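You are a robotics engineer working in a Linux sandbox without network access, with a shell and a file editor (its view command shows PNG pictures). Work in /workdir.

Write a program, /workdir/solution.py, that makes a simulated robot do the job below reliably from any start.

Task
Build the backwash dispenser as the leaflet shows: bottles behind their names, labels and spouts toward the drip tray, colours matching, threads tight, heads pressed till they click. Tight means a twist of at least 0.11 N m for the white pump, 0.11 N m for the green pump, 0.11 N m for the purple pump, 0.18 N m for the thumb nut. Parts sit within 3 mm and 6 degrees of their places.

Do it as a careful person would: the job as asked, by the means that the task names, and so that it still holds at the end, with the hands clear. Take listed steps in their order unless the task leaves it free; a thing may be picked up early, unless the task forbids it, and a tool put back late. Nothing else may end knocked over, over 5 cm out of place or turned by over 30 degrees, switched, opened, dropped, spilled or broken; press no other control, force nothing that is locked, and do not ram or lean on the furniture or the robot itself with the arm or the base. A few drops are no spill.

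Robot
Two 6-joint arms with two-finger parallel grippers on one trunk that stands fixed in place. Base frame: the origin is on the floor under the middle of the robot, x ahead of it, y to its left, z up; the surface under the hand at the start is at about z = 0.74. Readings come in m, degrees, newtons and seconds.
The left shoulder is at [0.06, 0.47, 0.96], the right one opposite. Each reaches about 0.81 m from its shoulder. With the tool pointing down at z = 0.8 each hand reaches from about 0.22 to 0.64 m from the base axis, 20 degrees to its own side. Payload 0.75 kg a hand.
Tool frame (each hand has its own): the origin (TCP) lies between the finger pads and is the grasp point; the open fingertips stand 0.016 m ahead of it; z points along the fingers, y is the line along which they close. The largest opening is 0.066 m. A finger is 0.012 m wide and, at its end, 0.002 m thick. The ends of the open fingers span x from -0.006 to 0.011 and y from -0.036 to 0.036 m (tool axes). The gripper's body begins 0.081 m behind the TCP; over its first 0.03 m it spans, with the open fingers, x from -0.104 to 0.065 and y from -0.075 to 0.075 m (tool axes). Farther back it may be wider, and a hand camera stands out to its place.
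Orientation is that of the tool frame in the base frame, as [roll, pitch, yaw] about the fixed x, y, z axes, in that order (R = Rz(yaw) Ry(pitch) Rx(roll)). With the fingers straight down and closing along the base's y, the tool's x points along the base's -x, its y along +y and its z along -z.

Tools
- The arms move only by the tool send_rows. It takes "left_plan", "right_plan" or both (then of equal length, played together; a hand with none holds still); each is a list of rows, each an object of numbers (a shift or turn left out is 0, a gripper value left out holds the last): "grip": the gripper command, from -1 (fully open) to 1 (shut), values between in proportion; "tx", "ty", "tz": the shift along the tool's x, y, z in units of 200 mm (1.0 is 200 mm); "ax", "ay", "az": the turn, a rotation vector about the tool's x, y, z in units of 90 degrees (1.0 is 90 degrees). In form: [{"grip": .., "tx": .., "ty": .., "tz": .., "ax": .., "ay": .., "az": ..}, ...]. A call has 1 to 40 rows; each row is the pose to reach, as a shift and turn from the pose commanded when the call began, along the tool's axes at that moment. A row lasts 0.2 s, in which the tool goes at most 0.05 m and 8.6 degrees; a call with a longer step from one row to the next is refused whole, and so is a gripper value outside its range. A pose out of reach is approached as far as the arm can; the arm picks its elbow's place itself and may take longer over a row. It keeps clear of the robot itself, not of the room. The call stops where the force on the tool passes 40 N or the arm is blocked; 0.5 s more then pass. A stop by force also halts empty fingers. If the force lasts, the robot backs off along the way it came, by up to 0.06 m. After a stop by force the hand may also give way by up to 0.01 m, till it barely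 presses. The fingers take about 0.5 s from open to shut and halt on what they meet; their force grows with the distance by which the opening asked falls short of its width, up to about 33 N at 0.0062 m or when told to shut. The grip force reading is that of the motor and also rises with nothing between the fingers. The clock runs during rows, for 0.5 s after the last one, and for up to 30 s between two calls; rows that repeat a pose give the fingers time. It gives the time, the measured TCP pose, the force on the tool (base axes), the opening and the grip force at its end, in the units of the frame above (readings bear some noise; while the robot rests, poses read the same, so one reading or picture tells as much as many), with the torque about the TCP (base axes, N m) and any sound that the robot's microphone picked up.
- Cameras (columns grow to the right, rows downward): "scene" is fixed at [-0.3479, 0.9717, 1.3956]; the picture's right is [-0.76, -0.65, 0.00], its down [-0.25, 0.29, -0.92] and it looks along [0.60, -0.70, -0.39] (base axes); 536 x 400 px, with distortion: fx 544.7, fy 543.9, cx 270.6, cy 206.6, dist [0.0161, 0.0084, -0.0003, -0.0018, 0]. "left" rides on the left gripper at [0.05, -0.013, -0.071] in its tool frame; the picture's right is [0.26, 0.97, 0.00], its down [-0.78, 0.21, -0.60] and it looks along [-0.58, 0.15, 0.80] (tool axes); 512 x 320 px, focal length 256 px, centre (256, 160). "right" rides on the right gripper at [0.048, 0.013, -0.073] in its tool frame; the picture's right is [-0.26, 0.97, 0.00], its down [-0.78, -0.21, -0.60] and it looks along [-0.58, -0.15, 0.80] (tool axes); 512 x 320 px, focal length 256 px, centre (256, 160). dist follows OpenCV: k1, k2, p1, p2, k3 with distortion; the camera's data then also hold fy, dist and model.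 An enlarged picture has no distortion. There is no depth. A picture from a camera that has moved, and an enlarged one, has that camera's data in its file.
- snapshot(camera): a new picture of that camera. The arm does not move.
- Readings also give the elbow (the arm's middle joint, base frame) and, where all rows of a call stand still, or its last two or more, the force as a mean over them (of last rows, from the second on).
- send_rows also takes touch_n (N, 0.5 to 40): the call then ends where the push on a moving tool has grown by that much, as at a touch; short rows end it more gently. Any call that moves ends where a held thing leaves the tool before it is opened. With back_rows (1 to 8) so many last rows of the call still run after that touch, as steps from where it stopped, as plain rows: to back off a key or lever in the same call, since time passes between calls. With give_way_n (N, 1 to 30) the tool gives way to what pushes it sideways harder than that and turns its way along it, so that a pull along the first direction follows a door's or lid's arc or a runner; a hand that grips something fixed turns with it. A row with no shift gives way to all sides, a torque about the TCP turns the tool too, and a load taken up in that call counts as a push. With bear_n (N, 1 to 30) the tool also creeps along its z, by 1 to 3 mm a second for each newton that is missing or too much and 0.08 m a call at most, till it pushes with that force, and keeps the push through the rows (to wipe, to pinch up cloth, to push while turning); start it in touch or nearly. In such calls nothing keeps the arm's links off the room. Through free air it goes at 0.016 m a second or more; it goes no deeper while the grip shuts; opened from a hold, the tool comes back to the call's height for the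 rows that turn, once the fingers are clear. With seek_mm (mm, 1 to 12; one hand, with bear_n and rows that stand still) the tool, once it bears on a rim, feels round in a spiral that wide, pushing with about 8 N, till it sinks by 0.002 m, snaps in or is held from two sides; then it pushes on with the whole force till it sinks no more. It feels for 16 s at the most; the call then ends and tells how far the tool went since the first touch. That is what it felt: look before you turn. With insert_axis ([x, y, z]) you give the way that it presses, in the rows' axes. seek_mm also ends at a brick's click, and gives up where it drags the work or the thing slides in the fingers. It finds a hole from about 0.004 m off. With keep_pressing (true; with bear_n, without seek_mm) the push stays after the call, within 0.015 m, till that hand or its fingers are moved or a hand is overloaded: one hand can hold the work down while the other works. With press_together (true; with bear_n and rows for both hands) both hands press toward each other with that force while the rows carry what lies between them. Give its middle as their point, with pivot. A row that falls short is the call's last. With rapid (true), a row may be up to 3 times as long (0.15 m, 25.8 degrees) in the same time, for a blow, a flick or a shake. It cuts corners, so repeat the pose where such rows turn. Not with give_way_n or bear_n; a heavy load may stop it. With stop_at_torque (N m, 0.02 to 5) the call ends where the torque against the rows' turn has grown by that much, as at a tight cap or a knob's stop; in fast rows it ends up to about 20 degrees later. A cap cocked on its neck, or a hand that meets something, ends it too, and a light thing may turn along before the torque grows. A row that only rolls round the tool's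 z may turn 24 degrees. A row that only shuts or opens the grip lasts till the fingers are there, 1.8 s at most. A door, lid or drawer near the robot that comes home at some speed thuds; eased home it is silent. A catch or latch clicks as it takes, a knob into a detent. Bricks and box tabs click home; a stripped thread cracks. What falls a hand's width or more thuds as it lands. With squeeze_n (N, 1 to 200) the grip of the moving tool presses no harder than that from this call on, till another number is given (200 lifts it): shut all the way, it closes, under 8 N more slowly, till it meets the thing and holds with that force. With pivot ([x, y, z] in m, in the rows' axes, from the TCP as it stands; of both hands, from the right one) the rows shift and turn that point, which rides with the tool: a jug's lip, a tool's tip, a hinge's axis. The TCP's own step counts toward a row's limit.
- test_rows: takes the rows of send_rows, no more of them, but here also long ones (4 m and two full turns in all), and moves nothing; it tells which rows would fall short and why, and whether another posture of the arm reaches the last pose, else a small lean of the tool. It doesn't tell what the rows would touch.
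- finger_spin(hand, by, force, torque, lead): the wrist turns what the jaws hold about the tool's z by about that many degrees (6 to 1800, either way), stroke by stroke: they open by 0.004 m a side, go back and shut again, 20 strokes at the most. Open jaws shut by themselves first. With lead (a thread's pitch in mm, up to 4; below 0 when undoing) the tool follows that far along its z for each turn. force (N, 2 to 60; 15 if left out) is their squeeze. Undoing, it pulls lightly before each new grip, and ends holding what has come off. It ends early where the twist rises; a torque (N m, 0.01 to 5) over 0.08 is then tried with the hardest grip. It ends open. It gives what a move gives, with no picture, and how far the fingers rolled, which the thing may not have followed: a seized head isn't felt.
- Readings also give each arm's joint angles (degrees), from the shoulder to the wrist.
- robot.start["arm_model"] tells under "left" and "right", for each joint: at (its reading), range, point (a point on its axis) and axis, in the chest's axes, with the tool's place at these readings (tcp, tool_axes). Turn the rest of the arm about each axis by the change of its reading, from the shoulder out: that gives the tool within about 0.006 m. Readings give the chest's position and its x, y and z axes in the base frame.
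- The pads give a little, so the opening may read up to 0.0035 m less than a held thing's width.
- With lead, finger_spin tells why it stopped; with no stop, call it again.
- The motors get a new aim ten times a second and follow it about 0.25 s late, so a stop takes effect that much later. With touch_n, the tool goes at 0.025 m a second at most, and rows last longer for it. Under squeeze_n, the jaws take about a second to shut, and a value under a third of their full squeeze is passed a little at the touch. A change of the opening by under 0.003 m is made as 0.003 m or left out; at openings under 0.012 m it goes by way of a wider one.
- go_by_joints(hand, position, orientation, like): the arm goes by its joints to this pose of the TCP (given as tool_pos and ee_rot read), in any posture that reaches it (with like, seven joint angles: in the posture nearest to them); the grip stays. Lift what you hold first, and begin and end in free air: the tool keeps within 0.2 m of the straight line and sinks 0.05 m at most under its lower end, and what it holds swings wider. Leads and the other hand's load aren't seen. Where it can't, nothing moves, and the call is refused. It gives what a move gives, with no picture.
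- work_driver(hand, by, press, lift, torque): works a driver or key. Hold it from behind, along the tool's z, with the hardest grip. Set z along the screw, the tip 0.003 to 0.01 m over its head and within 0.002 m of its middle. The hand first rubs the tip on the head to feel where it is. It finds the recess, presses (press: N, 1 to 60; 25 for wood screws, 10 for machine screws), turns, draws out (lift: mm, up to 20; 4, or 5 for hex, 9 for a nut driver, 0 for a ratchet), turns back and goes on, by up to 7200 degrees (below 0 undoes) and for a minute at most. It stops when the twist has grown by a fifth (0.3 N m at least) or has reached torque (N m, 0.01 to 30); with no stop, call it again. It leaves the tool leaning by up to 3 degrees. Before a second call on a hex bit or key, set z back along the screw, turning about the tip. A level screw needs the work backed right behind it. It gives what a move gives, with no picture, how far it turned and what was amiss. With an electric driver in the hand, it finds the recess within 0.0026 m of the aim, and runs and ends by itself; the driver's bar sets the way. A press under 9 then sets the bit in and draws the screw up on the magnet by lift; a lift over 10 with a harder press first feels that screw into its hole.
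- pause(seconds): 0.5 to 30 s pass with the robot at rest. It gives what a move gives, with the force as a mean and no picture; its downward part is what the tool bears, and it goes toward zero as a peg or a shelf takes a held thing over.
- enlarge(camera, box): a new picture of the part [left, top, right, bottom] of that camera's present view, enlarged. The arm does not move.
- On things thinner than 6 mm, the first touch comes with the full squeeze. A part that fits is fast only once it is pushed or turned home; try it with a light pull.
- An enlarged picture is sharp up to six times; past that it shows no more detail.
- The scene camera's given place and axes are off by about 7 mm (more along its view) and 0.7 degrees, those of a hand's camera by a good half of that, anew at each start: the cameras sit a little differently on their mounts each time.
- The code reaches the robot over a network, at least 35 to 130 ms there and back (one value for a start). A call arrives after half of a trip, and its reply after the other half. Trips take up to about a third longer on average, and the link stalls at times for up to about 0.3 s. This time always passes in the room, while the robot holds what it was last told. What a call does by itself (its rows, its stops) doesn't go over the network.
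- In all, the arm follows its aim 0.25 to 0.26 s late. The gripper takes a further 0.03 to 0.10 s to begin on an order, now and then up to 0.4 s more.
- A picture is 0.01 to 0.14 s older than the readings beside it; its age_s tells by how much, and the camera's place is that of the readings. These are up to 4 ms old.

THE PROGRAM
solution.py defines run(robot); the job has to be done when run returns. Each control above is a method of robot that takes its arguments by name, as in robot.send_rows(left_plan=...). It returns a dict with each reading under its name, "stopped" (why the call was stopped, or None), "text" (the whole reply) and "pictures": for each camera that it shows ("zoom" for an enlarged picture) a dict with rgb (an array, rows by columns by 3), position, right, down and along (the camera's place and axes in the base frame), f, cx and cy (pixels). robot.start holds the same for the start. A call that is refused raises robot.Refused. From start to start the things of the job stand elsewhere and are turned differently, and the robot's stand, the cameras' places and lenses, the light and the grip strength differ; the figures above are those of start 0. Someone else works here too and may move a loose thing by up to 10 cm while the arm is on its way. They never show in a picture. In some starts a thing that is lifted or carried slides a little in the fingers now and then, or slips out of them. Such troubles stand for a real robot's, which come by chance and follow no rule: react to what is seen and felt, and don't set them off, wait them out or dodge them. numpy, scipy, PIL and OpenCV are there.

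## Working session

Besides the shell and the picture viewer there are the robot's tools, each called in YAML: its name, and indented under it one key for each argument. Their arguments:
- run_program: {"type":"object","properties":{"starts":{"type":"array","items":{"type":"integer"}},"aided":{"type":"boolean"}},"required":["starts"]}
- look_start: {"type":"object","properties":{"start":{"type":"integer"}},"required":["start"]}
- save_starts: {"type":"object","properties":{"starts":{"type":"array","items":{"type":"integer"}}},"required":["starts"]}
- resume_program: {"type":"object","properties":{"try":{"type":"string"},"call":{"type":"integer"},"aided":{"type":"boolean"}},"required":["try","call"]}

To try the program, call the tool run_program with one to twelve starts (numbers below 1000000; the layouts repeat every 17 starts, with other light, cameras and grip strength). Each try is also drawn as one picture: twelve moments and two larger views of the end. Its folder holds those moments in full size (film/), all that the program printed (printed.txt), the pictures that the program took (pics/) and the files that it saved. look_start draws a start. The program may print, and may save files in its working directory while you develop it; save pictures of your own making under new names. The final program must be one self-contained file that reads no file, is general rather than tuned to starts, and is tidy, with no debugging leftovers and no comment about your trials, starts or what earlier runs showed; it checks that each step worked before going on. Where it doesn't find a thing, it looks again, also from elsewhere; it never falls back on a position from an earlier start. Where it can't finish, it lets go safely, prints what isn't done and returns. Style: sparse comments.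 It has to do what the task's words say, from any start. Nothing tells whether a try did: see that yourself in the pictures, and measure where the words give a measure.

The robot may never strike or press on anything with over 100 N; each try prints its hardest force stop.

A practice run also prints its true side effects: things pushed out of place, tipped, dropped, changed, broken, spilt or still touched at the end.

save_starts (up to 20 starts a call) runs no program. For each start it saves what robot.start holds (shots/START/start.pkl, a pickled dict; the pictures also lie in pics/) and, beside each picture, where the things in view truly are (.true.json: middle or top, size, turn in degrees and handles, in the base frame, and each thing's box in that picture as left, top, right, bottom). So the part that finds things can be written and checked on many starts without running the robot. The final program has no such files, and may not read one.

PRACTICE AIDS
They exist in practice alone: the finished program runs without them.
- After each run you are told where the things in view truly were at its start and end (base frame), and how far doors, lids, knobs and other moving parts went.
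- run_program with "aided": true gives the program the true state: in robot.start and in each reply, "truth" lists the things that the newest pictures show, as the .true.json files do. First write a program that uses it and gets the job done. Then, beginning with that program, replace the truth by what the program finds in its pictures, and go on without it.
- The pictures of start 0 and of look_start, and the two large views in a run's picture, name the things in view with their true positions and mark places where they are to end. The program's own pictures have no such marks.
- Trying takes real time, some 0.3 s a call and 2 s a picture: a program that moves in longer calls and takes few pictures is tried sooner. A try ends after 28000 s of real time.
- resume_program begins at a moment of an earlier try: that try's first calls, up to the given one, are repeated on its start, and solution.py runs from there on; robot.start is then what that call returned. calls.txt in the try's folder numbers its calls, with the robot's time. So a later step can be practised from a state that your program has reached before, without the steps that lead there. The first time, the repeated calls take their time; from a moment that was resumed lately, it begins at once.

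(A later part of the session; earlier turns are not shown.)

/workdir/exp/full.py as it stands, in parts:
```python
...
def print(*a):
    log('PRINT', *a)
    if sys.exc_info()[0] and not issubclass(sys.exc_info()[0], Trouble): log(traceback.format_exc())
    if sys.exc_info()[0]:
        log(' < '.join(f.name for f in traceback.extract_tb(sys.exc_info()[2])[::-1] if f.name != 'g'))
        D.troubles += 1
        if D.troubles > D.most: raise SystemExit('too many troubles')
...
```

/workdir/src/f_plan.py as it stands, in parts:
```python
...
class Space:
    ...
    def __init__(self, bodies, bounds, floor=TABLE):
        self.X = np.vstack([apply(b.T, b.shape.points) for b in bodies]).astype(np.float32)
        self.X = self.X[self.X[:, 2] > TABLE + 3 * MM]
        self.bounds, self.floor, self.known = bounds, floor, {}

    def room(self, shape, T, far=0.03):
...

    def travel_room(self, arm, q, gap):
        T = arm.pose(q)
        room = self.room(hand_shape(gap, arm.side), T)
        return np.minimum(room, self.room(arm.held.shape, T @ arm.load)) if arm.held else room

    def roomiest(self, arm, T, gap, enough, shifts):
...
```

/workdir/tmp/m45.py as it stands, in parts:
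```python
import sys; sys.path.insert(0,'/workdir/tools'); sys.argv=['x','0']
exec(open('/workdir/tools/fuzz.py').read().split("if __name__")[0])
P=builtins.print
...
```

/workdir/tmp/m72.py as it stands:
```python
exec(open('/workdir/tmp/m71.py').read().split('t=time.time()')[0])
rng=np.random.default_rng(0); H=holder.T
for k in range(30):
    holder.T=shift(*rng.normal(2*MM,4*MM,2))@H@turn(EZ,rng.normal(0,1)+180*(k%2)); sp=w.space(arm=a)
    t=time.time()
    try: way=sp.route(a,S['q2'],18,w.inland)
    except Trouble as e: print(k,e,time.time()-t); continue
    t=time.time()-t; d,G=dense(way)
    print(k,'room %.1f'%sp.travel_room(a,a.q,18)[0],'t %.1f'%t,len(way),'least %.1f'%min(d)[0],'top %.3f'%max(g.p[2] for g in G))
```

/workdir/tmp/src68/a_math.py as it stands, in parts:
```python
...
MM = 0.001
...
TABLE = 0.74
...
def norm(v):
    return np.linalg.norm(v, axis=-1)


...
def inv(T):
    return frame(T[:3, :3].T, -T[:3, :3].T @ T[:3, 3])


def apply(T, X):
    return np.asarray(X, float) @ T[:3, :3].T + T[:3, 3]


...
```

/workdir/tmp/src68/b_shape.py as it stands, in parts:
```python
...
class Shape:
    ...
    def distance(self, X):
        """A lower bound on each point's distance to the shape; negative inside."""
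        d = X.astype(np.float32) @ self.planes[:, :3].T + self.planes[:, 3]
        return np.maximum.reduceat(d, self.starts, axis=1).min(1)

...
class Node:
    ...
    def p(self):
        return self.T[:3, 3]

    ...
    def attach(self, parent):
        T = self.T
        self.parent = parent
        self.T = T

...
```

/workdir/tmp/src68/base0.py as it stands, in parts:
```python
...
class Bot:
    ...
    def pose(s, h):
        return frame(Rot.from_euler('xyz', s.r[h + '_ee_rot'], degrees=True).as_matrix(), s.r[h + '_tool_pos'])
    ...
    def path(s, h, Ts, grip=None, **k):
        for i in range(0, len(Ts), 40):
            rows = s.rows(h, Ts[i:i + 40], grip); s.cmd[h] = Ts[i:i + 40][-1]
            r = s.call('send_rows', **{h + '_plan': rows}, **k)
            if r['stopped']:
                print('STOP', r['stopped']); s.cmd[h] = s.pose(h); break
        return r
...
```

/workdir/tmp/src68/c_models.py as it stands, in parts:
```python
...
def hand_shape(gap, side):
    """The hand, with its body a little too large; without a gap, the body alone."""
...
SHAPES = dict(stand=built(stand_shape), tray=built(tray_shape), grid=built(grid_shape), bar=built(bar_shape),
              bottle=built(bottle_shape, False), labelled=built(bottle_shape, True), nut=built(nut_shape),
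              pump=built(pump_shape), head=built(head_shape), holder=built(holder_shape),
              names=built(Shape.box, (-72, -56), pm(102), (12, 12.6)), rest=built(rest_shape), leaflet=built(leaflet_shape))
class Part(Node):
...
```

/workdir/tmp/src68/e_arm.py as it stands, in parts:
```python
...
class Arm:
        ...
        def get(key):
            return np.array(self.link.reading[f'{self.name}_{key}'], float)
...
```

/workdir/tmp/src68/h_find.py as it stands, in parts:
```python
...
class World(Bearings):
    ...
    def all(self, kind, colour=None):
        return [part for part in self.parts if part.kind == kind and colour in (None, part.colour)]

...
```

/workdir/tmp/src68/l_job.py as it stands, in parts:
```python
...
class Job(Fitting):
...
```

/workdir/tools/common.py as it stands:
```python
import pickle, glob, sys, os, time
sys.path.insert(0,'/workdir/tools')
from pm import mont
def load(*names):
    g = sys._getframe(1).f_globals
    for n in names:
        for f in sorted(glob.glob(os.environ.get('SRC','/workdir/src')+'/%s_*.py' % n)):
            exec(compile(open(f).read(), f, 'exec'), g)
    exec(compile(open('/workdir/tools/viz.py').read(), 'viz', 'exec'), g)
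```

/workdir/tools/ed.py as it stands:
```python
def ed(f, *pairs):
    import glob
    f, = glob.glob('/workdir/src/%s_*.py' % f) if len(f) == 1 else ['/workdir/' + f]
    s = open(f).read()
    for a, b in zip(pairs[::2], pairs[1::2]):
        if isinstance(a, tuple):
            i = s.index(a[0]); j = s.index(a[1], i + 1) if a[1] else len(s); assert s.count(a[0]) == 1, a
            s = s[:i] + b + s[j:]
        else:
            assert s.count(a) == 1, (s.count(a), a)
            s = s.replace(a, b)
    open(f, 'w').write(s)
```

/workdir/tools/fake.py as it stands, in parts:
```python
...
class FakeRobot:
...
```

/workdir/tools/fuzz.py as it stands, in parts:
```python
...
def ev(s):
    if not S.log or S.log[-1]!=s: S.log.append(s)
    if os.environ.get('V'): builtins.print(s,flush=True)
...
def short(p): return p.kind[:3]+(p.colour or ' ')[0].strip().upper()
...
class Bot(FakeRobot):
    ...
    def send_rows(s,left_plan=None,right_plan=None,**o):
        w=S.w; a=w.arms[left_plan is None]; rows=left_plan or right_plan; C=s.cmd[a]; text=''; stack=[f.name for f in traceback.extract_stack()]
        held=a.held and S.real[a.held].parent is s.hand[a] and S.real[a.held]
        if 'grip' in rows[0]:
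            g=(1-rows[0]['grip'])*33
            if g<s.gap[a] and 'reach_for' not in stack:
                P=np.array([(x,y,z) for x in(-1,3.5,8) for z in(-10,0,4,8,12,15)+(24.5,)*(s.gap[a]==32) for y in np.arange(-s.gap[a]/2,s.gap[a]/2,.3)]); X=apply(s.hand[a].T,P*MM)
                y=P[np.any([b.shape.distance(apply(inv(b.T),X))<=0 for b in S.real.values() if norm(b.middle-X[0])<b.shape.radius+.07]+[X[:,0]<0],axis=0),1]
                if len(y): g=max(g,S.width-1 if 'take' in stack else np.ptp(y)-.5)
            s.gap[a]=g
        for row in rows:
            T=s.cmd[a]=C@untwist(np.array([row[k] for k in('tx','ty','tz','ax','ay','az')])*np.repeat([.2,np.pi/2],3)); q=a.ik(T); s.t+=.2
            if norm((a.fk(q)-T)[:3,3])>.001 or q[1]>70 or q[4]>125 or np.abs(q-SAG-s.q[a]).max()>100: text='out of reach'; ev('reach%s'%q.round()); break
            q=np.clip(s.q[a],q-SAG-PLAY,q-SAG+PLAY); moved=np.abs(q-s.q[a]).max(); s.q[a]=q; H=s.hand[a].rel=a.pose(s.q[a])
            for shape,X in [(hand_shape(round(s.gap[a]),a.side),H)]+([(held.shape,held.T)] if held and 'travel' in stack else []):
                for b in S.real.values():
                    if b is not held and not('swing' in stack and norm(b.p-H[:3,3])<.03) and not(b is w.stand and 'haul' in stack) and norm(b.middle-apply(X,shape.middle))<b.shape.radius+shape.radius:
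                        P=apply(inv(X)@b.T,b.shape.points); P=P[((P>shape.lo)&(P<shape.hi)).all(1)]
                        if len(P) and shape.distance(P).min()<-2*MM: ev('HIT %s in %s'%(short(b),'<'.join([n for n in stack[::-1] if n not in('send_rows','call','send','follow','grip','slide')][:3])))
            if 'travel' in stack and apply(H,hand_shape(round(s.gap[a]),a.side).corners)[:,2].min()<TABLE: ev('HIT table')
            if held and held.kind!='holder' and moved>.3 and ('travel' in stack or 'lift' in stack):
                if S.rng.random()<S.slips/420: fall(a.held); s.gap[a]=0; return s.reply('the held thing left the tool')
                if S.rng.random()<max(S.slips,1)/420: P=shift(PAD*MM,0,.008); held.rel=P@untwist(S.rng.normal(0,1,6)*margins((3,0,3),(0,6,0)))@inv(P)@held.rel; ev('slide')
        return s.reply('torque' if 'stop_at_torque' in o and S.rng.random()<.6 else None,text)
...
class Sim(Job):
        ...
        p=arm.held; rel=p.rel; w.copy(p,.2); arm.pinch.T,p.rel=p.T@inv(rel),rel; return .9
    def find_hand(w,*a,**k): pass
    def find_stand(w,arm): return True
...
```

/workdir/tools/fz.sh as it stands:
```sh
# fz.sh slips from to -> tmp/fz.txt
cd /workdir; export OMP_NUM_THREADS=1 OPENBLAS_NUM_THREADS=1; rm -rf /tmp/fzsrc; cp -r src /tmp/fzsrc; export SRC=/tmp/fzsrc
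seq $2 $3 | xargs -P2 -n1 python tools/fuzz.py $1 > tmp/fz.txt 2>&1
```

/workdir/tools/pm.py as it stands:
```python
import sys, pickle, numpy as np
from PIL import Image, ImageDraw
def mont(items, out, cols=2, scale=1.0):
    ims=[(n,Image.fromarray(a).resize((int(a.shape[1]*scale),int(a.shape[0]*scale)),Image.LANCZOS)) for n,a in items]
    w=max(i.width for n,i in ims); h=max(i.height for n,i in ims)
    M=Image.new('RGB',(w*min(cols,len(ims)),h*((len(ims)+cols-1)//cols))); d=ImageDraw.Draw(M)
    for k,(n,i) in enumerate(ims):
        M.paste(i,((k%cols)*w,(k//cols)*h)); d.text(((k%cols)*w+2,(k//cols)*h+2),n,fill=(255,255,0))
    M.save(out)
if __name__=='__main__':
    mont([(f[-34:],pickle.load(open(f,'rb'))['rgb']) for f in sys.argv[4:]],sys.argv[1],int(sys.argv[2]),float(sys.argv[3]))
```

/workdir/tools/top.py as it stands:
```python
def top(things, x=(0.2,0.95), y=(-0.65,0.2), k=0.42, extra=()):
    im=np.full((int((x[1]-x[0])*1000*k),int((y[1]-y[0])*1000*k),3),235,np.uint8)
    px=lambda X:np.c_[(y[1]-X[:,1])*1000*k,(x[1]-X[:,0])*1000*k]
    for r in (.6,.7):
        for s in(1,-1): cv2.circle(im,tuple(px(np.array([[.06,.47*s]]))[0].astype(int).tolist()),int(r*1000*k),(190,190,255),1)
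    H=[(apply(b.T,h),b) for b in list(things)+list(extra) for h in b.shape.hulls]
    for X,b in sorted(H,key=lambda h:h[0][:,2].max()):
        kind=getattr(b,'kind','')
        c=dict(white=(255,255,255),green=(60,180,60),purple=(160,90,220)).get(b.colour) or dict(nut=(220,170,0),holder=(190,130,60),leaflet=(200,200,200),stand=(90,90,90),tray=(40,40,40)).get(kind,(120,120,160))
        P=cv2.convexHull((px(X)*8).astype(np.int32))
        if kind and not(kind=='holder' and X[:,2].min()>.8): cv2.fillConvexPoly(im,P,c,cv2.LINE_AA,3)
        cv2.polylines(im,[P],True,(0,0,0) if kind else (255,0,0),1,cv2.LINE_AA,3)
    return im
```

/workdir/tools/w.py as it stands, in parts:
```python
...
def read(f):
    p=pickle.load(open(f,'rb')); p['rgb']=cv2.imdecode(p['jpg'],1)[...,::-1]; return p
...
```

```bash
cd /workdir && cat > tmp/m73.py <<'E'
import sys; sys.path.insert(0,'/workdir/tools')
from common import *; load(*'abc')
from scipy.spatial import cKDTree
rng=np.random.default_rng(0)
P=SHAPES['holder'].points/MM; print(np.unique(P[(P[:,1]>86)&(abs(P[:,0])<22),2].round()))
for k,s in SHAPES.items():
    X=np.vstack([rng.dirichlet(np.ones(3)*.7,400)@t for h in s.hulls for t in h[ConvexHull(h).simplices]])
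    print(k,len(s.points),'step %.1f'%(np.clip(s.radius/12,4*MM,20*MM)/MM),'gap %.1f'%(cKDTree(s.points).query(X)[0].max()/MM),len(s.planes))
E
python3 tmp/m73.py; grep -n "points" src/[a-z]_*.py | grep -v '"""' | cut -c1-170
```

```text
[  0.   9.  18.  27.  35.  44.  62.  70.  72.  79.  81.  88.  91. 101. 105. 113.]
stand 643 step 14.6 gap 14.0 158
tray 559 step 9.0 gap 10.2 30
grid 358 step 8.7 gap 9.7 18
bar 250 step 12.1 gap 14.2 6
bottle 748 step 5.9 gap 7.3 32
labelled 748 step 5.9 gap 7.1 32
nut 180 step 4.0 gap 4.8 28
pump 223 step 5.7 gap 6.4 84
head 325 step 4.0 gap 4.5 56
holder 808 step 9.7 gap 10.9 24
names 50 step 8.5 gap 11.1 6
rest 266 step 9.1 gap 9.0 18
leaflet 1010 step 20.0 gap 21.3 5
src/b_shape.py:21:    def hull(self, points):
src/b_shape.py:22:        self.hulls.append(np.array(points, float) * MM)
src/b_shape.py:39:    def curve(self, points, tangents, out, radius, pol, weight):
src/b_shape.py:40:        n = len(points)
src/b_shape.py:42:        self.rows.append(np.c_[points * MM, unit(tangents) * one, out * one, radius * MM * np.ones(n),
src/b_shape.py:101:    def points(self):
src/c_models.py:4:# The stand's x points away from the robot, its y to the left. Labels and spouts face -x.
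src/f_plan.py:82:        self.X = np.vstack([apply(b.T, b.shape.points) for b in bodies]).astype(np.float32)
src/f_plan.py:236:        X = apply(inv(G), SHAPES[kind].points)
src/h_find.py:48:    return -min(u.shape.distance(apply(inv(u.T) @ v.T, v.shape.points)).min() for u, v in ((a, b), (b, a))) / MM
src/h_find.py:263:        X = apply(part.T, part.shape.middle + 1.25 * (part.shape.points[::7] - part.shape.middle))
src/k_fit.py:172:            raise Trouble(f'the spout of the {head} points aside')
```

```bash
cd /workdir && cat > tmp/ed70.py <<'E'
from ed import ed
ed('f','''        self.bounds, self.floor, self.known = bounds, floor, {}
''','''        self.solids = [(b.shape, inv(b.T)) for b in bodies]
        self.bounds, self.floor, self.known = bounds, floor, {}
''','''    def travel_room(self, arm, q, gap):
        T = arm.pose(q)
        room = self.room(hand_shape(gap, arm.side), T)
        return np.minimum(room, self.room(arm.held.shape, T @ arm.load)) if arm.held else room
''','''    def load_room(self, shape, T):
        """A thin load could pass between the points of a thing, so its own points are tried too."""
        room = self.room(shape, T)
        for solid, S in self.solids if room[0] < 22 else ():
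            X = apply(S @ T, shape.points)
            X = X[np.maximum(solid.lo - X, X - solid.hi).max(1) < room[0] * MM]
            if len(X):
                room[0] = min(room[0], solid.distance(X).min() / MM)
        return room

    def travel_room(self, arm, q, gap):
        T = arm.pose(q)
        room = self.room(hand_shape(gap, arm.side), T)
        return np.minimum(room, self.load_room(arm.held.shape, T @ arm.load)) if arm.held else room
''')
E
PYTHONPATH=tools python3 tmp/ed70.py; python3 tmp/m72.py
```

```text
[ 4.81 30.   30.  ]
0 room 2.9 t 1.5 3 least 2.7 top 0.929
1 room 3.5 t 1.6 3 least 3.5 top 0.929
2 room -0.6 t 1.5 3 least -0.6 top 0.929
3 room 6.2 t 1.4 3 least 6.2 top 0.929
4 room 10.1 t 1.4 3 least 10.0 top 0.929
5 room 5.1 t 1.5 3 least 5.1 top 0.929
6 room -0.4 t 1.6 3 least -0.4 top 0.929
7 room -1.5 t 1.5 3 least -1.5 top 0.929
8 room 2.0 t 1.5 3 least 1.8 top 0.929
9 room 4.6 t 1.5 3 least 4.6 top 0.929
10 room 5.4 t 1.4 3 least 5.4 top 0.929
11 room 1.7 t 1.4 3 least 1.4 top 0.929
12 room 3.0 t 1.5 3 least 3.0 top 0.929
13 room -1.7 t 2.0 3 least -1.7 top 0.929
14 room -0.2 t 2.0 4 least -0.2 top 1.138
15 room -0.8 t 1.5 3 least -0.8 top 0.929
16 room -2.3 t 1.8 3 least -2.3 top 0.929
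17 room 5.0 t 1.5 3 least 5.0 top 0.929
18 room 5.6 t 1.4 3 least 5.6 top 0.929
19 room 2.8 t 1.4 3 least 2.8 top 0.929
20 room 3.6 t 1.4 3 least 3.6 top 0.929
21 room 3.5 t 1.4 3 least 3.5 top 0.929
22 room -2.5 t 1.9 3 least -2.5 top 0.929
23 room 7.3 t 1.5 3 least 7.3 top 0.929
24 room -2.4 t 1.6 3 least -2.4 top 0.929
25 room 5.2 t 1.4 3 least 5.2 top 0.929
26 room 0.0 t 1.5 3 least 0.0 top 0.929
27 room 5.3 t 1.5 3 least 5.3 top 0.929
28 room 5.2 t 1.6 3 least 5.2 top 0.929
29 room -2.1 t 1.8 3 least -2.1 top 0.929
```

```bash
cd /workdir && cat > tmp/ed71.py <<'E'
from ed import ed
ed('h','''            if not missing or (view > 23 and missing == self.all('holder')):
''','''            if not missing or (view > 23 and near is None and missing == self.all('holder')):
''')
E
PYTHONPATH=tools python3 tmp/ed71.py
python3 - <<'E'
s=open('/workdir/tools/fuzz.py').read()
s=s.replace("moved=np.abs(q-s.q[a]).max(); s.q[a]=q; H=s.hand[a].rel=a.pose(s.q[a])\n","""moved=np.abs(q-s.q[a]).max()
            for k in (.25,.5,.75,1) if held and held.kind!='holder' and ('travel' in stack or 'lift' in stack) else ():
                s.hand[a].rel=a.pose(s.q[a]+k*(q-s.q[a]))
                for b in S.real.values():
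                    if b is not held and norm(b.middle-held.middle)<b.shape.radius+held.shape.radius:
                        P=apply(inv(b.T)@held.T,held.shape.points); P=P[((P>b.shape.lo)&(P<b.shape.hi)).all(1)]
                        if len(P) and b.shape.distance(P).min()<-2*MM: ev('HIT2 %s by %s in %s'%(short(b),short(held),'<'.join([n for n in stack[::-1] if n not in('send_rows','call','send','follow','grip','slide')][:3])))
            s.q[a]=q; H=s.hand[a].rel=a.pose(s.q[a])
""")
open('/workdir/tools/fuzz.py','w').write(s)
E
time tools/fz.sh 1 1000 1016; cut -c1-420 tmp/fz.txt
```

```text
1000 L14 FAIL 27s tra:R7> botP:L3> MOVE botP [362 147 802] CRASH ad((5, 5, 1), (0.3, 0.3, 1))}, self.bodies(bottle), span)
  File "/tmp/fzsrc/d_fit.py", line 189, in __init__
    tracks = [Track(pic, body, others, span) for pic, body in pairs or itertools.product(pics, bodies)]
              ~~~~~^^^^^^^^^^^^^^^^^^^^^^^^^
  File "/tmp/fzsrc/d_fit.py", line 142, in __init__
    self.local, self.n, pol, self.weight, self.curve = outline(pic, body, others)
                                                       ~~~~~~~^^^^^^^^^^^^^^^^^^^
  File "/tmp/fzsrc/d_fit.py", line 90, in outline
    step = (t[:, :2] - c[:, :2] / z * t[:, 2:]) / z * pic.f * MM
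                                                      ^^^^^
AttributeError: 'Pic' object has no attribute 'f'

1001 L15 FAIL 47s pumP:R3> MOVE tra [367 -98 748] slide botP:L1> CRASH ad((5, 5, 1), (0.3, 0.3, 1))}, self.bodies(bottle), span)
  File "/tmp/fzsrc/d_fit.py", line 189, in __init__
    tracks = [Track(pic, body, others, span) for pic, body in pairs or itertools.product(pics, bodies)]
              ~~~~~^^^^^^^^^^^^^^^^^^^^^^^^^
  File "/tmp/fzsrc/d_fit.py", line 142, in __init__
    self.local, self.n, pol, self.weight, self.curve = outline(pic, body, others)
                                                       ~~~~~~~^^^^^^^^^^^^^^^^^^^
  File "/tmp/fzsrc/d_fit.py", line 90, in outline
    step = (t[:, :2] - c[:, :2] / z * t[:, 2:]) / z * pic.f * MM
                                                      ^^^^^
AttributeError: 'Pic' object has no attribute 'f'

1002 L16 FAIL 35s MOVE gri [379 450 755] botP:L3> CRASH ad((5, 5, 1), (0.3, 0.3, 1))}, self.bodies(bottle), span)
  File "/tmp/fzsrc/d_fit.py", line 189, in __init__
    tracks = [Track(pic, body, others, span) for pic, body in pairs or itertools.product(pics, bodies)]
              ~~~~~^^^^^^^^^^^^^^^^^^^^^^^^^
  File "/tmp/fzsrc/d_fit.py", line 142, in __init__
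    self.local, self.n, pol, self.weight, self.curve = outline(pic, body, others)
                                                       ~~~~~~~^^^^^^^^^^^^^^^^^^^
  File "/tmp/fzsrc/d_fit.py", line 90, in outline
    step = (t[:, :2] - c[:, :2] / z * t[:, 2:]) / z * pic.f * MM
                                                      ^^^^^
AttributeError: 'Pic' object has no attribute 'f'

1003 L0 FAIL 31s pumG:R6> tra:R11 gri:L5> botP:L2> CRASH ad((5, 5, 1), (0.3, 0.3, 1))}, self.bodies(bottle), span)
  File "/tmp/fzsrc/d_fit.py", line 189, in __init__
    tracks = [Track(pic, body, others, span) for pic, body in pairs or itertools.product(pics, bodies)]
              ~~~~~^^^^^^^^^^^^^^^^^^^^^^^^^
  File "/tmp/fzsrc/d_fit.py", line 142, in __init__
    self.local, self.n, pol, self.weight, self.curve = outline(pic, body, others)
                                                       ~~~~~~~^^^^^^^^^^^^^^^^^^^
  File "/tmp/fzsrc/d_fit.py", line 90, in outline
    step = (t[:, :2] - c[:, :2] / z * t[:, 2:]) / z * pic.f * MM
                                                      ^^^^^
AttributeError: 'Pic' object has no attribute 'f'

1004 L1 FAIL 35s pumG:L5> CRASH ad((5, 5, 1), (0.3, 0.3, 1))}, self.bodies(bottle), span)
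  File "/tmp/fzsrc/d_fit.py", line 189, in __init__
    tracks = [Track(pic, body, others, span) for pic, body in pairs or itertools.product(pics, bodies)]
              ~~~~~^^^^^^^^^^^^^^^^^^^^^^^^^
  File "/tmp/fzsrc/d_fit.py", line 142, in __init__
    self.local, self.n, pol, self.weight, self.curve = outline(pic, body, others)
                                                       ~~~~~~~^^^^^^^^^^^^^^^^^^^
  File "/tmp/fzsrc/d_fit.py", line 90, in outline
    step = (t[:, :2] - c[:, :2] / z * t[:, 2:]) / z * pic.f * MM
                                                      ^^^^^
AttributeError: 'Pic' object has no attribute 'f'

1005 L2 FAIL 26s tra:L9 botP:L2> CRASH ad((5, 5, 1), (0.3, 0.3, 1))}, self.bodies(bottle), span)
  File "/tmp/fzsrc/d_fit.py", line 189, in __init__
    tracks = [Track(pic, body, others, span) for pic, body in pairs or itertools.product(pics, bodies)]
              ~~~~~^^^^^^^^^^^^^^^^^^^^^^^^^
  File "/tmp/fzsrc/d_fit.py", line 142, in __init__
    self.local, self.n, pol, self.weight, self.curve = outline(pic, body, others)
                                                       ~~~~~~~^^^^^^^^^^^^^^^^^^^
  File "/tmp/fzsrc/d_fit.py", line 90, in outline
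    step = (t[:, :2] - c[:, :2] / z * t[:, 2:]) / z * pic.f * MM
                                                      ^^^^^
AttributeError: 'Pic' object has no attribute 'f'

1006 L3 FAIL 28s CRASH ad((5, 5, 1), (0.3, 0.3, 1))}, self.bodies(bottle), span)
  File "/tmp/fzsrc/d_fit.py", line 189, in __init__
    tracks = [Track(pic, body, others, span) for pic, body in pairs or itertools.product(pics, bodies)]
              ~~~~~^^^^^^^^^^^^^^^^^^^^^^^^^
  File "/tmp/fzsrc/d_fit.py", line 142, in __init__
    self.local, self.n, pol, self.weight, self.curve = outline(pic, body, others)
                                                       ~~~~~~~^^^^^^^^^^^^^^^^^^^
  File "/tmp/fzsrc/d_fit.py", line 90, in outline
    step = (t[:, :2] - c[:, :2] / z * t[:, 2:]) / z * pic.f * MM
                                                      ^^^^^
AttributeError: 'Pic' object has no attribute 'f'

1007 L4 FAIL 29s slide gri:L2> botP:L1> CRASH ad((5, 5, 1), (0.3, 0.3, 1))}, self.bodies(bottle), span)
  File "/tmp/fzsrc/d_fit.py", line 189, in __init__
    tracks = [Track(pic, body, others, span) for pic, body in pairs or itertools.product(pics, bodies)]
              ~~~~~^^^^^^^^^^^^^^^^^^^^^^^^^
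  File "/tmp/fzsrc/d_fit.py", line 142, in __init__
    self.local, self.n, pol, self.weight, self.curve = outline(pic, body, others)
                                                       ~~~~~~~^^^^^^^^^^^^^^^^^^^
  File "/tmp/fzsrc/d_fit.py", line 90, in outline
    step = (t[:, :2] - c[:, :2] / z * t[:, 2:]) / z * pic.f * MM
                                                      ^^^^^
AttributeError: 'Pic' object has no attribute 'f'

1008 L5 FAIL 26s pumG:L14> CRASH ad((5, 5, 1), (0.3, 0.3, 1))}, self.bodies(bottle), span)
  File "/tmp/fzsrc/d_fit.py", line 189, in __init__
    tracks = [Track(pic, body, others, span) for pic, body in pairs or itertools.product(pics, bodies)]
              ~~~~~^^^^^^^^^^^^^^^^^^^^^^^^^
  File "/tmp/fzsrc/d_fit.py", line 142, in __init__
    self.local, self.n, pol, self.weight, self.curve = outline(pic, body, others)
                                                       ~~~~~~~^^^^^^^^^^^^^^^^^^^
  File "/tmp/fzsrc/d_fit.py", line 90, in outline
    step = (t[:, :2] - c[:, :2] / z * t[:, 2:]) / z * pic.f * MM
                                                      ^^^^^
AttributeError: 'Pic' object has no attribute 'f'

1010 L7 FAIL 29s MOVE tra [ 336 -147  748] botP:L2> CRASH ad((5, 5, 1), (0.3, 0.3, 1))}, self.bodies(bottle), span)
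  File "/tmp/fzsrc/d_fit.py", line 189, in __init__
    tracks = [Track(pic, body, others, span) for pic, body in pairs or itertools.product(pics, bodies)]
              ~~~~~^^^^^^^^^^^^^^^^^^^^^^^^^
  File "/tmp/fzsrc/d_fit.py", line 142, in __init__
    self.local, self.n, pol, self.weight, self.curve = outline(pic, body, others)
                                                       ~~~~~~~^^^^^^^^^^^^^^^^^^^
  File "/tmp/fzsrc/d_fit.py", line 90, in outline
    step = (t[:, :2] - c[:, :2] / z * t[:, 2:]) / z * pic.f * MM
                                                      ^^^^^
AttributeError: 'Pic' object has no attribute 'f'

1009 L6 FAIL 50s MOVE gri [265  45 755] DROP botP [389 172 773] t106 [purple bottle slipped out.] botP:L9> DROP botP [539 -28 801] t76 [purple bottle slipped out.] botP:L3> slide CRASH ad((5, 5, 1), (0.3, 0.3, 1))}, self.bodies(bottle), span)
  File "/tmp/fzsrc/d_fit.py", line 189, in __init__
    tracks = [Track(pic, body, others, span) for pic, body in pairs or itertools.product(pics, bodies)]
              ~~~~~^^^^^^^^^^^^^^^^^^^^^^^^^
  File "/tmp/fzsrc/d_fit.py", line 142, in __init__
    self.local, self.n, pol, self.weight, self.curve = outline(pic, body, others)
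                                                       ~~~~~~~^^^^^^^^^^^^^^^^^^^
  File "/tmp/fzsrc/d_fit.py", line 90, in outline
    step = (t[:, :2] - c[:, :2] / z * t[:, 2:]) / z * pic.f * MM
                                                      ^^^^^
AttributeError: 'Pic' object has no attribute 'f'

1012 L9 FAIL 13s CRASH ad((5, 5, 1), (0.3, 0.3, 1))}, self.bodies(bottle), span)
  File "/tmp/fzsrc/d_fit.py", line 189, in __init__
    tracks = [Track(pic, body, others, span) for pic, body in pairs or itertools.product(pics, bodies)]
              ~~~~~^^^^^^^^^^^^^^^^^^^^^^^^^
  File "/tmp/fzsrc/d_fit.py", line 142, in __init__
    self.local, self.n, pol, self.weight, self.curve = outline(pic, body, others)
                                                       ~~~~~~~^^^^^^^^^^^^^^^^^^^
  File "/tmp/fzsrc/d_fit.py", line 90, in outline
    step = (t[:, :2] - c[:, :2] / z * t[:, 2:]) / z * pic.f * MM
                                                      ^^^^^
AttributeError: 'Pic' object has no attribute 'f'

1011 L8 FAIL 28s pumW:R4> [tray slipped out.] CRASH ad((5, 5, 1), (0.3, 0.3, 1))}, self.bodies(bottle), span)
  File "/tmp/fzsrc/d_fit.py", line 189, in __init__
    tracks = [Track(pic, body, others, span) for pic, body in pairs or itertools.product(pics, bodies)]
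              ~~~~~^^^^^^^^^^^^^^^^^^^^^^^^^
  File "/tmp/fzsrc/d_fit.py", line 142, in __init__
    self.local, self.n, pol, self.weight, self.curve = outline(pic, body, others)
                                                       ~~~~~~~^^^^^^^^^^^^^^^^^^^
  File "/tmp/fzsrc/d_fit.py", line 90, in outline
    step = (t[:, :2] - c[:, :2] / z * t[:, 2:]) / z * pic.f * MM
                                                      ^^^^^
AttributeError: 'Pic' object has no attribute 'f'

1013 L10 FAIL 28s pumW:R4> slide CRASH ad((5, 5, 1), (0.3, 0.3, 1))}, self.bodies(bottle), span)
  File "/tmp/fzsrc/d_fit.py", line 189, in __init__
    tracks = [Track(pic, body, others, span) for pic, body in pairs or itertools.product(pics, bodies)]
              ~~~~~^^^^^^^^^^^^^^^^^^^^^^^^^
  File "/tmp/fzsrc/d_fit.py", line 142, in __init__
    self.local, self.n, pol, self.weight, self.curve = outline(pic, body, others)
                                                       ~~~~~~~^^^^^^^^^^^^^^^^^^^
  File "/tmp/fzsrc/d_fit.py", line 90, in outline
    step = (t[:, :2] - c[:, :2] / z * t[:, 2:]) / z * pic.f * MM
                                                      ^^^^^
AttributeError: 'Pic' object has no attribute 'f'

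1014 L11 FAIL 33s botP:L3> MOVE botP [514 175 802] botP:L3> CRASH ad((5, 5, 1), (0.3, 0.3, 1))}, self.bodies(bottle), span)
  File "/tmp/fzsrc/d_fit.py", line 189, in __init__
    tracks = [Track(pic, body, others, span) for pic, body in pairs or itertools.product(pics, bodies)]
              ~~~~~^^^^^^^^^^^^^^^^^^^^^^^^^
  File "/tmp/fzsrc/d_fit.py", line 142, in __init__
    self.local, self.n, pol, self.weight, self.curve = outline(pic, body, others)
                                                       ~~~~~~~^^^^^^^^^^^^^^^^^^^
  File "/tmp/fzsrc/d_fit.py", line 90, in outline
    step = (t[:, :2] - c[:, :2] / z * t[:, 2:]) / z * pic.f * MM
                                                      ^^^^^
AttributeError: 'Pic' object has no attribute 'f'

1015 L12 FAIL 26s botP:L4> CRASH ad((5, 5, 1), (0.3, 0.3, 1))}, self.bodies(bottle), span)
  File "/tmp/fzsrc/d_fit.py", line 189, in __init__
    tracks = [Track(pic, body, others, span) for pic, body in pairs or itertools.product(pics, bodies)]
              ~~~~~^^^^^^^^^^^^^^^^^^^^^^^^^
  File "/tmp/fzsrc/d_fit.py", line 142, in __init__
    self.local, self.n, pol, self.weight, self.curve = outline(pic, body, others)
                                                       ~~~~~~~^^^^^^^^^^^^^^^^^^^
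  File "/tmp/fzsrc/d_fit.py", line 90, in outline
    step = (t[:, :2] - c[:, :2] / z * t[:, 2:]) / z * pic.f * MM
                                                      ^^^^^
AttributeError: 'Pic' object has no attribute 'f'

1016 L13 FAIL 26s pumG:R4> DROP tra [370  -2 748] t0 [tray slipped out.] CRASH ad((5, 5, 1), (0.3, 0.3, 1))}, self.bodies(bottle), span)
  File "/tmp/fzsrc/d_fit.py", line 189, in __init__
    tracks = [Track(pic, body, others, span) for pic, body in pairs or itertools.product(pics, bodies)]
              ~~~~~^^^^^^^^^^^^^^^^^^^^^^^^^
  File "/tmp/fzsrc/d_fit.py", line 142, in __init__
    self.local, self.n, pol, self.weight, self.curve = outline(pic, body, others)
                                                       ~~~~~~~^^^^^^^^^^^^^^^^^^^
  File "/tmp/fzsrc/d_fit.py", line 90, in outline
    step = (t[:, :2] - c[:, :2] / z * t[:, 2:]) / z * pic.f * MM
                                                      ^^^^^
AttributeError: 'Pic' object has no attribute 'f'

real	4m33.719s
user	8m15.096s
sys	0m5.557s
```

```bash
cd /workdir && cat src/k_fit.py
```

```text
# ---------------------------------------------------------------- fitting parts

# How far over its seat a part meets the rim and is past it (mm), and how nearly square it has to be (degrees).
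ENTRY = dict(tray=(6.3, 4.6, (0.6, 1.2, 0.4)), grid=(14, 8, (0.7, 1.5, 0.3)), bottle=(9.5, 4.5, (1, 1, 1)),
             bar=(28, 8, (0.5, 1.2, 0.2)), nut=(12, 10, (1, 1, 5)), pump=(14, 10.5, (1, 1, 5)), head=(11, 9, (1, 1, 1)))
BENEATH = dict(grid='tray', pump='bottle', head='pump')
# For threaded parts: height, width and depth of the grasp (mm), the squeeze to tighten with and the twist asked for.
THREADED = dict(nut=(12, 27, 9, 200, 0.18), pump=(12, 33.4, 8, 25, 0.11))
DRAG = 0.09     # N m that the joints' friction adds to a twist


class Fitting(Fetching):
    def off(self, part, goal=None):
        """How far the part is from a pose, else from its place, in that pose's axes, in mm and degrees."""
        offsets = [twist(inv(T) @ part.T) / margins(1, 1) for T in (self.goals(part) if goal is None else [goal])]
        return min(offsets, key=lambda d: abs(d[5]))

    def seated(self, part, height=2.0, turned=5.1):
        return (np.abs(self.off(part)) < (2.9, 2.9, height, 4, 4, turned)).all()

    def seat(self, part, goal):
        """The part's goal as a node that rides on what the part is to sit on."""
        base = self.all(BENEATH[part.kind], part.colour)[0] if part.kind in BENEATH else self.stand
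        play = (0, 0) if base is self.stand else (base.p - self.place(base)[:3, 3])[:2]
        return Node(inv(base.T) @ shift(*play) @ goal, base)

    def over(self, arm, seat, height):
        return self.carrying(arm, shift(z=height * MM) @ seat.T)

    def oversee(self, arm, part, seat, least=0.6):
        """Measures a part at its seat with the other camera in a new place; tells whether it showed."""
        for _ in range(2):
            self.watch(arm, np.vstack([apply(T, part.shape.corners * (1.2, 1.1, 1)) for T in (part.T, shift(z=0.02) @ seat.T)]))
            if self.sight(arm, part, seat) > least:
                return True
        return False

    def dip(self, arm, pump, seat):
        """Lowers a pump's tube through the bottle's neck."""
        tip = -0.1 * EZ
        for _ in range(5):
            for _ in range(3):
                arm.settle(self.over(arm, seat, 122), margins((1.5, 1.5, 4), 2), apply(arm.load, tip), 2)
                self.sight(arm, pump, seat)
                if norm(apply(inv(seat.T) @ pump.T, tip)[:2]) < 3 * MM:
                    break
            arm.slide(self.over(arm, seat, 96), 0.1, free=False)
            self.sight(arm, pump, seat)
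            if self.off(pump, seat.T)[2] < 106 and norm(apply(inv(seat.T) @ pump.T, tip)[:2]) < 9 * MM:
                arm.slide(self.over(arm, seat, 55), 0.15)
                return self.sight(arm, pump, seat)
            arm.slide(shift(z=0.025) @ arm.hand.T, 0.15)
        raise Trouble(f'the tube of the {pump} does not go in')

    def enter(self, arm, part, seat):
        """Lowers the held part past the rim of its seat."""
        entry, inside, degrees = ENTRY[part.kind]
        scale, ends = margins((0.7, 0.7, 2), degrees), np.outer(pm(part.shape.hi[1]), EY)
        for attempt in range(6):
            arm.slide(self.over(arm, seat, entry + 9), 0.12)
            self.sight(arm, part, seat)
            H, point = self.over(arm, seat, 0), arm.load[:3, 3]
            for radius in (1.6, 2.2 + 0.3 * attempt):
                if not arm.sink(H, scale, point) and self.off(part, seat.T)[2] > (inside if part.kind in SMALL else 2):
                    arm.wiggle(H, point, 3, radius, 0.4)
            shown = self.sight(arm, part, seat) > 0.55
            heights = apply(inv(seat.T) @ part.T, ends * (part.kind not in SMALL))[:, 2] / MM
            if shown and heights.max() < inside and norm(self.off(part, seat.T)[:2]) < 4.5:
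                return
            if part.kind in ('tray', 'grid') and np.ptp(heights) > 3:
                seat.rel = seat.rel @ shift(*1.2 * MM * unit(ends[heights.argmin()]))
            arm.slide(self.over(arm, seat, entry + 16), 0.12)
            if attempt % 2:
                self.oversee(arm, part, seat)
        raise Trouble(f'the {part} does not go in')

    def lodged(self, part):
        return self.seated(part, ENTRY[part.kind][1], 45) if part.kind in SMALL else self.seated(part)

    def examine(self, part):
        """Looks afresh whether a part that is near its seat lies in it."""
        part.attach(None)
        arm, _ = self.view(part)
        goal = min(self.goals(part), key=lambda T: abs(self.off(part, T)[5]))
        part.fallen = not (self.find_stand(arm) and self.oversee(arm, part, self.seat(part, goal), 0.7) and self.lodged(part))
        part.attach(None if part.fallen else self.stand)
        return not part.fallen

    def install(self, part):
        if part.fallen and self.depth_in_seat(part) and part in self.things and self.examine(part):
            return
        arm, goal = self.bring(part)
        seat = self.seat(part, goal)
        if not self.oversee(arm, part, seat):
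            raise Trouble(f'the {part} does not show in the fingers')
        if part.kind == 'pump':
            self.dip(arm, part, seat)
        self.link.heard = ''
        self.enter(arm, part, seat)
        if part.kind in THREADED:
            H = arm.hand.T
            self.swing(arm, shift(z=-2 * MM) @ H, part.p, 0, self.arc(arm, H, part, self.space(part, arm=arm), 4)[0], free=False)
        if part.kind == 'head':
            self.press(arm, self.carrying(arm, seat.T), arm.load[:3, 3], (16, 24))
        arm.relax()
        self.withdraw(arm, self.release(arm, self.stand))
        part.fallen = False
        if not (self.sight(arm, part, seat) > 0.7 and self.lodged(part)) and not self.examine(part):
            raise Trouble(f'the {part} does not sit right')
        if part.kind == 'bottle':
            self.check_label(part)

    def check_label(self, bottle):
        """Looks whether a fitted bottle shows the tray its label; if not, the loose bottles are to be read anew."""
        for arm in self.arms + [None] * 2:
            wide = arm.picture() if arm else self.view_face(bottle, 0)
            read = self.faces_shown(wide, bottle) if wide else {}
            if read.get(0) == bottle.colour:
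                bottle.shape = SHAPES['labelled']
                return
            if 0 in read and not arm:
                bottle.attach(None)
                for part in self.loose():
                    part.forget_label()
                raise Trouble('a bottle does not show the right label')

    def clicked(self):
        return 'snap' in self.link.heard or 'click' in self.link.heard

    def press(self, arm, H, point, forces):
        for force in forces:
            if not self.clicked():
                arm.wiggle(H, point, force, rows=5)

    def push_home(self, head):
        """Presses a head that has not clicked yet with the shut fingers."""
        if not self.clicked():
            arm, G, arc = self.wrench(self.all('pump', head.colour)[0])
            H = shift(*head.p) @ pinch((0, 0, 23), turn(EZ, -arc / 2) @ frame(G), 16)
            self.reach_for(arm, head, H, 0)
            arm.settle(H, margins(1.5, 3), tries=2)
            self.press(arm, H, (PAD * MM, 0, 16 * MM), (22, 30, 38))
            arm.slide(shift(z=0.03) @ H)
            arm.grip(WIDEST)
            self.find_hand(arm, {head: spread((0.5, 0.5, 5), 1)}, 9)
        if not self.clicked():
            raise Trouble(f'the {head} does not click')

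    def aim(self, head):
        """Turns a head that is home till its spout points to the tray."""
        for _ in range(3):
            if abs(self.off(head)[5]) < 2.5:
                return
            move = Planner(self.arms, head, self.space(head)).direct(head.T, self.goals(head), 0)
            if not move:
                break
            arm, seat = move.arm, self.seat(head, move.goal)
            self.reach_for(arm, head, head.T @ move.grasp, move.gap)
            arm.settle(head.T @ move.grasp, margins(1.2, 1.5), tries=4)
            arm.grip(0, 15)
            self.oversee(arm, head, seat)
            for _ in range(3):
                if abs(self.off(head)[5]) > 1:
                    self.swing(arm, arm.hand.T, head.p, 0, -self.off(head)[5], 0.25, free=False)
                    self.sight(arm, head, seat)
            arm.grip(move.gap, rows=2)
            self.withdraw(arm, head)
            self.sight(arm, head, seat)
        if abs(self.off(head)[5]) > 5:
            raise Trouble(f'the spout of the {head} points aside')

    def arc(self, arm, H, part, space, limit):
        """How far the hand can go round the part from H, clockwise and the other way."""
        turns = np.arange(-75, 76, 5)
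        poses = [about(part.p, turn(EZ, a)) @ H for a in turns]
        Q = arm.joints(poses)
        ends = []
        for step in (-1, 1):
            k = len(turns) // 2
            while (0 <= k + step < len(turns) and strain(Q[k + step]) < limit and np.abs(Q[k + step] - Q[k]).max() < 15
                   and space.hand_room(arm, poses[k + step], int(THREADED[part.kind][1] + LET_GO)) > 2.5):
                k += step
            ends.append(turns[k])
        return ends

    def swing(self, arm, H, axis, start, end, speed=1.0, **options):
        turns = np.linspace(start, end, int(abs(end - start) / 4) + 2)[1:]
        return arm.follow(arm.joints([about(axis, turn(EZ, a)) @ H for a in turns]), speed, **options)

    def wrench(self, part):
        """The arm, the grasp and the length of the best stroke for turning the part."""
        z, _, depth = THREADED[part.kind][:3]
        space, best = self.space(part, *self.all('head', part.colour)), (0, None, None, 0)
        for arm, lean, aside in itertools.product(self.arms, range(0, 76, 5), (-30, 0, 30)):
            G = pinch((0, 0, z), pointing(heading(part.p - arm.shoulder) + aside, lean), depth)
            H = shift(*self.place(part)[:3, 3]) @ G
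            for limit in (1.5, 3, 5) if strain(arm.joints(H)) < 4 else ():
                lo, hi = self.arc(arm, H, part, space, limit)
                merit = (hi - lo) ** 0.5 / (1 + (lean / 80) ** 2 + limit / 12)
                best = max(best, (merit, arm, turn(EZ, hi) @ G, hi - lo), key=lambda b: b[0])
        if best[3] < 15:
            raise Trouble(f'there is no room to turn the {part}')
        return best[1:]

    def screw(self, part):
        """Runs the part down its thread with a light grip, then tightens it with a firm one."""
        arm, G, arc = self.wrench(part)
        _, width, _, squeeze, torque = THREADED[part.kind]
        gap, turned, twists = int(width + LET_GO), 0, [0, 0]

        def stroke(squeeze, length, speed, **options):
            self.find_hand(arm, {part: spread((0.2, 0.2, 1), 0.01)})
            H = shift(*part.p) @ G
            if not arm.settle(H, margins(1.5, 2), tries=2):
                arm.sink(H, margins(1.5, 2), (0, 0, 0), patience=2)
            arm.grip(0, squeeze)
            if abs(arm.gap - width) > 4:
                raise Trouble(f'the fingers miss the {part}')
            stopped = self.swing(arm, shift(z=-MM) @ H, part.p, 0, -min(length, arc), speed, free=False, **options)
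            went, felt = yaw_of(arm.hand.T @ inv(H)), arm.torque[2] - DRAG
            arm.grip(gap)
            self.swing(arm, H, part.p, went, 0)
            return 'torque' in (stopped or ''), felt
        self.reach_for(arm, part, shift(*part.p) @ G, gap)
        while sorted(twists)[-2] < torque and len(twists) < 14 and turned < 4000:
            turned += arc
            if stroke(10, arc, 1, stop_at_torque=0.08)[0]:
                # A stop would jolt the part backward, so firm strokes run on till the fingers slide.
                # The twist felt at their end depends on where the knurl then is.
                for length in (25, 25, 11, 18, 32):
                    if sorted(twists)[-2] < torque:
                        twists.append(stroke(squeeze, length, 0.25)[1])
        self.withdraw(arm, part)
        if max(twists) < torque / 2:
            raise Trouble(f'the {part} does not get tight')
        if max(twists) < torque:
            print(f'Not done: the fingers slide on the {part} at {max(twists):.2f} N m.')
        if not self.seated(part, 1.5):
            self.oversee(arm, part, self.seat(part, self.place(part)))
        if not self.seated(part):
            raise Trouble(f'the {part} is tight but not down')
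```

```bash
cd /workdir && sed -i 's/^    def find_hand(w,\*a,\*\*k): pass/&\n    def check_label(w,b): b.shape=SHAPES["labelled"]/' tools/fuzz.py && time tools/fz.sh 1 1000 1050; awk '{print $3}' tmp/fz.txt | sort | uniq -c | sort -rn | head -5; grep -E '^[0-9]+ L[0-9]+ (FAIL|hit)' tmp/fz.txt | cut -c1-500 | head -14
```

```text
Still running in the background as job /tmp/bash_jobs.1000/d413c15dfa71 (pid 5862).
```

```bash
cd /workdir; awk '{print $3}' tmp/fz.txt | sort | uniq -c | sort -rn | head -5; grep -E '^[0-9]+ L[0-9]+ (FAIL|hit)' tmp/fz.txt | cut -c1-600 | head -14; awk '{print $4}' tmp/fz.txt | tr '\n' ' '
```

```text
     15 ok
      5 hit
      3 FAIL
1004 L1 hit 161s pumG:L5> slide nut:R1> pumP:R9> HIT2 hol by pumP in lift<fetch<bring HIT pumG in swing<stroke<screw pumW:R2> heaG:R4> heaP:R4> heaW:R2>
1005 L2 hit 165s tra:L9 botP:L2> DROP bar [548 395 744] t0 [bar slipped out.] DROP bar [585 229 744] t0 [bar slipped out.] nut:R1> pumP:R3> MOVE pumP [ 361 -159  755] MOVE pumP [ 369 -196  755] [purple pump slipped out.] HIT2 botP by pumP in lift<fetch<bring HIT2 bar by pumP in lift<fetch<bring HIT2 botP by pumP in lift<fetch<bring HIT2 bar by pumP in lift<fetch<bring HIT2 botP by pumP in lift<fetch<bring HIT2 bar by pumP in lift<fetch<bring HIT2 botP by pumP in lift<fetch<bring HIT2 bar by pumP in lift<fetch<bring HIT2 botP by pumP in lift<fetch<bring HIT2 bar by pumP in lift<fetch<bring HIT2
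1009 L6 hit 215s MOVE gri [265  45 755] DROP botP [389 172 773] t106 [purple bottle slipped out.] botP:L9> DROP botP [539 -28 801] t76 [purple bottle slipped out.] botP:L3> slide DROP bar [607  33 744] t0 [bar slipped out.] [bar is out of reach. <in_the_way<uncover<fetch<bring<install] bar:L19 HIT sta in take<take<fetch nut:R2> MOVE nut [361 -32 748] slide pumP:R2> slide heaP:R1> heaG:R3> DROP heaG [ 394 -423  750] t0 [green head slipped out.] heaP:R1> heaG:R3> pumW:R6> heaW:R4> DROP heaW [ 413 -342  750] t0 [white head slipped out.] heaP:R1> heaG:R2> heaW:R3> pumG:R10> DROP pumW [329  20 758]
1011 L8 hit 133s pumW:R4> [tray slipped out.] nut:R1> DROP nut [380 -29 748] t0 [nut slipped out.] HIT nut in release<release<free_hand slide pumP:R10> MOVE pumP [629 -95 750] heaG:R2> MOVE heaG [401 -23 750] heaP:R3> DROP heaP [ 461 -214  750] t0 [purple head slipped out.] heaP:R3> MOVE heaP [ 431 -224  750] heaP:R3> slide heaW:R2>
1015 L12 FAIL 91s botP:L4> DROP botW [450 205 780] t76 [white bottle slipped out.] botW:L2> slide nut:R1> pumG:R3> slide [purple pump is out of reach. <in_the_way<uncover<fetch<bring<install] [Not done: fitting the purple pump, and the steps after it.]
1018 L15 FAIL 55s pumP:R4> botP:L1> DROP botG [ 636 -136  773] t106 [green bottle slipped out.] [green bottle is out of reach. <in_the_way<uncover<fetch<bring<install] [Not done: fitting the green bottle, and the steps after it.]
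1021 L1 hit 172s pumG:L4> nut:R1> pumP:R9> HIT2 hol by pumP in lift<fetch<bring slide MOVE pumP [ 462 -114  755] pumW:R3> heaG:R4> heaP:R5> heaW:R2>
1023 L3 FAIL 69s botG:L3> bar:L6> DROP bar [654 252 744] t0 [bar slipped out.] [bar is out of reach. <in_the_way<uncover<fetch<bring<install] [Not done: fitting the bar, and the steps after it.]
145s 222s 137s 202s 161s 165s 148s 109s 130s 94s 215s 133s 119s 165s 91s 166s 175s 144s 55s 113s 172s 172s 69s 
```

```bash
cd /workdir; export OMP_NUM_THREADS=1 OPENBLAS_NUM_THREADS=1
cat >> tools/fuzz.py <<'E'
    if os.environ.get('DUMP'): w=S.w; pickle.dump(([(b.kind,b.colour,b.T,b.parent is w.stand,b.fallen) for b in w.things],[(a.errors,a.q,a.gap) for a in w.arms],w.bounds,w.bench),open('/workdir/tmp/f%d.pkl'%seed,'wb'))
E
cat > tools/fstate.py <<'E'
"""exec: w=fstate(seed) from a fuzz run with DUMP=1"""
import sys; sys.path.insert(0,'/workdir/tools')
from common import *; load(*'abcdefghijkl'); exec(open('/workdir/tools/data.py').read()); exec(open('/workdir/tools/top.py').read())
def fstate(seed):
    things,arms,bounds,bench=pickle.load(open('/workdir/tmp/f%d.pkl'%seed,'rb')); w=Job(FakeRobot(seed%17))
    w.things=[Part(k,T,c) for k,c,T,*_ in things]; w.stand,w.leaflet=w.things[:2]; w.parts=[b for b in w.things[2:] if b.kind!='rest']; w.bench,w.bounds,w.floor=bench,bounds,TABLE
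    for b,t in zip(w.things,things):
        b.fallen=t[4]
        if t[3]: b.attach(w.stand)
    for a,(e,q,g) in zip(w.arms,arms): a.errors,a.q,a.gap=e,q,g; a.hand.rel=a.pose(q)
    return w
E
(DUMP=1 STOP="out of reach" python3 tools/fuzz.py 1 1015 >/dev/null; DUMP=1 STOP="out of reach" python3 tools/fuzz.py 1 1018 >/dev/null ) &
DUMP=1 STOPEV="HIT2 hol" python3 tools/fuzz.py 1 1021 >/dev/null; DUMP=1 STOP="out of reach" python3 tools/fuzz.py 1 1023 >/dev/null; wait
python3 - <<'E'
exec(open('/workdir/tools/fstate.py').read())
ims=[]
for s in (1015,1021,1018,1023):
    w=fstate(s); ims.append(top(w.things,k=.6,y=(-.5,.5))); print(s,w.all('pump','purple')[0].p.round(3),w.arms[1].errors.round(1))
cv2.imwrite('/workdir/tmp/a.png',np.vstack([np.hstack(ims[:2]),np.hstack(ims[2:])])[...,::-1])
E
```

```text
1015 [ 0.77 -0.26  0.75] [ 0.  -0.8  1.7 -0.3 -1.1  0.1 -0.2  0.1  0.1]
1021 [ 0.71 -0.34  0.76] [-0.7 -0.5  0.2  1.   0.7  2.9  0.2  0.1 -0.1]
1018 [ 0.35 -0.44  0.76] [ 0.2  0.4 -0.  -0.5 -0.4 -0.4  0.1 -0.9 -0.2]
1023 [ 0.27 -0.46  0.76] [-1.6 -0.2  0.7  4.8 -0.1 -1.4 -0.3  0.1  0.1]
```

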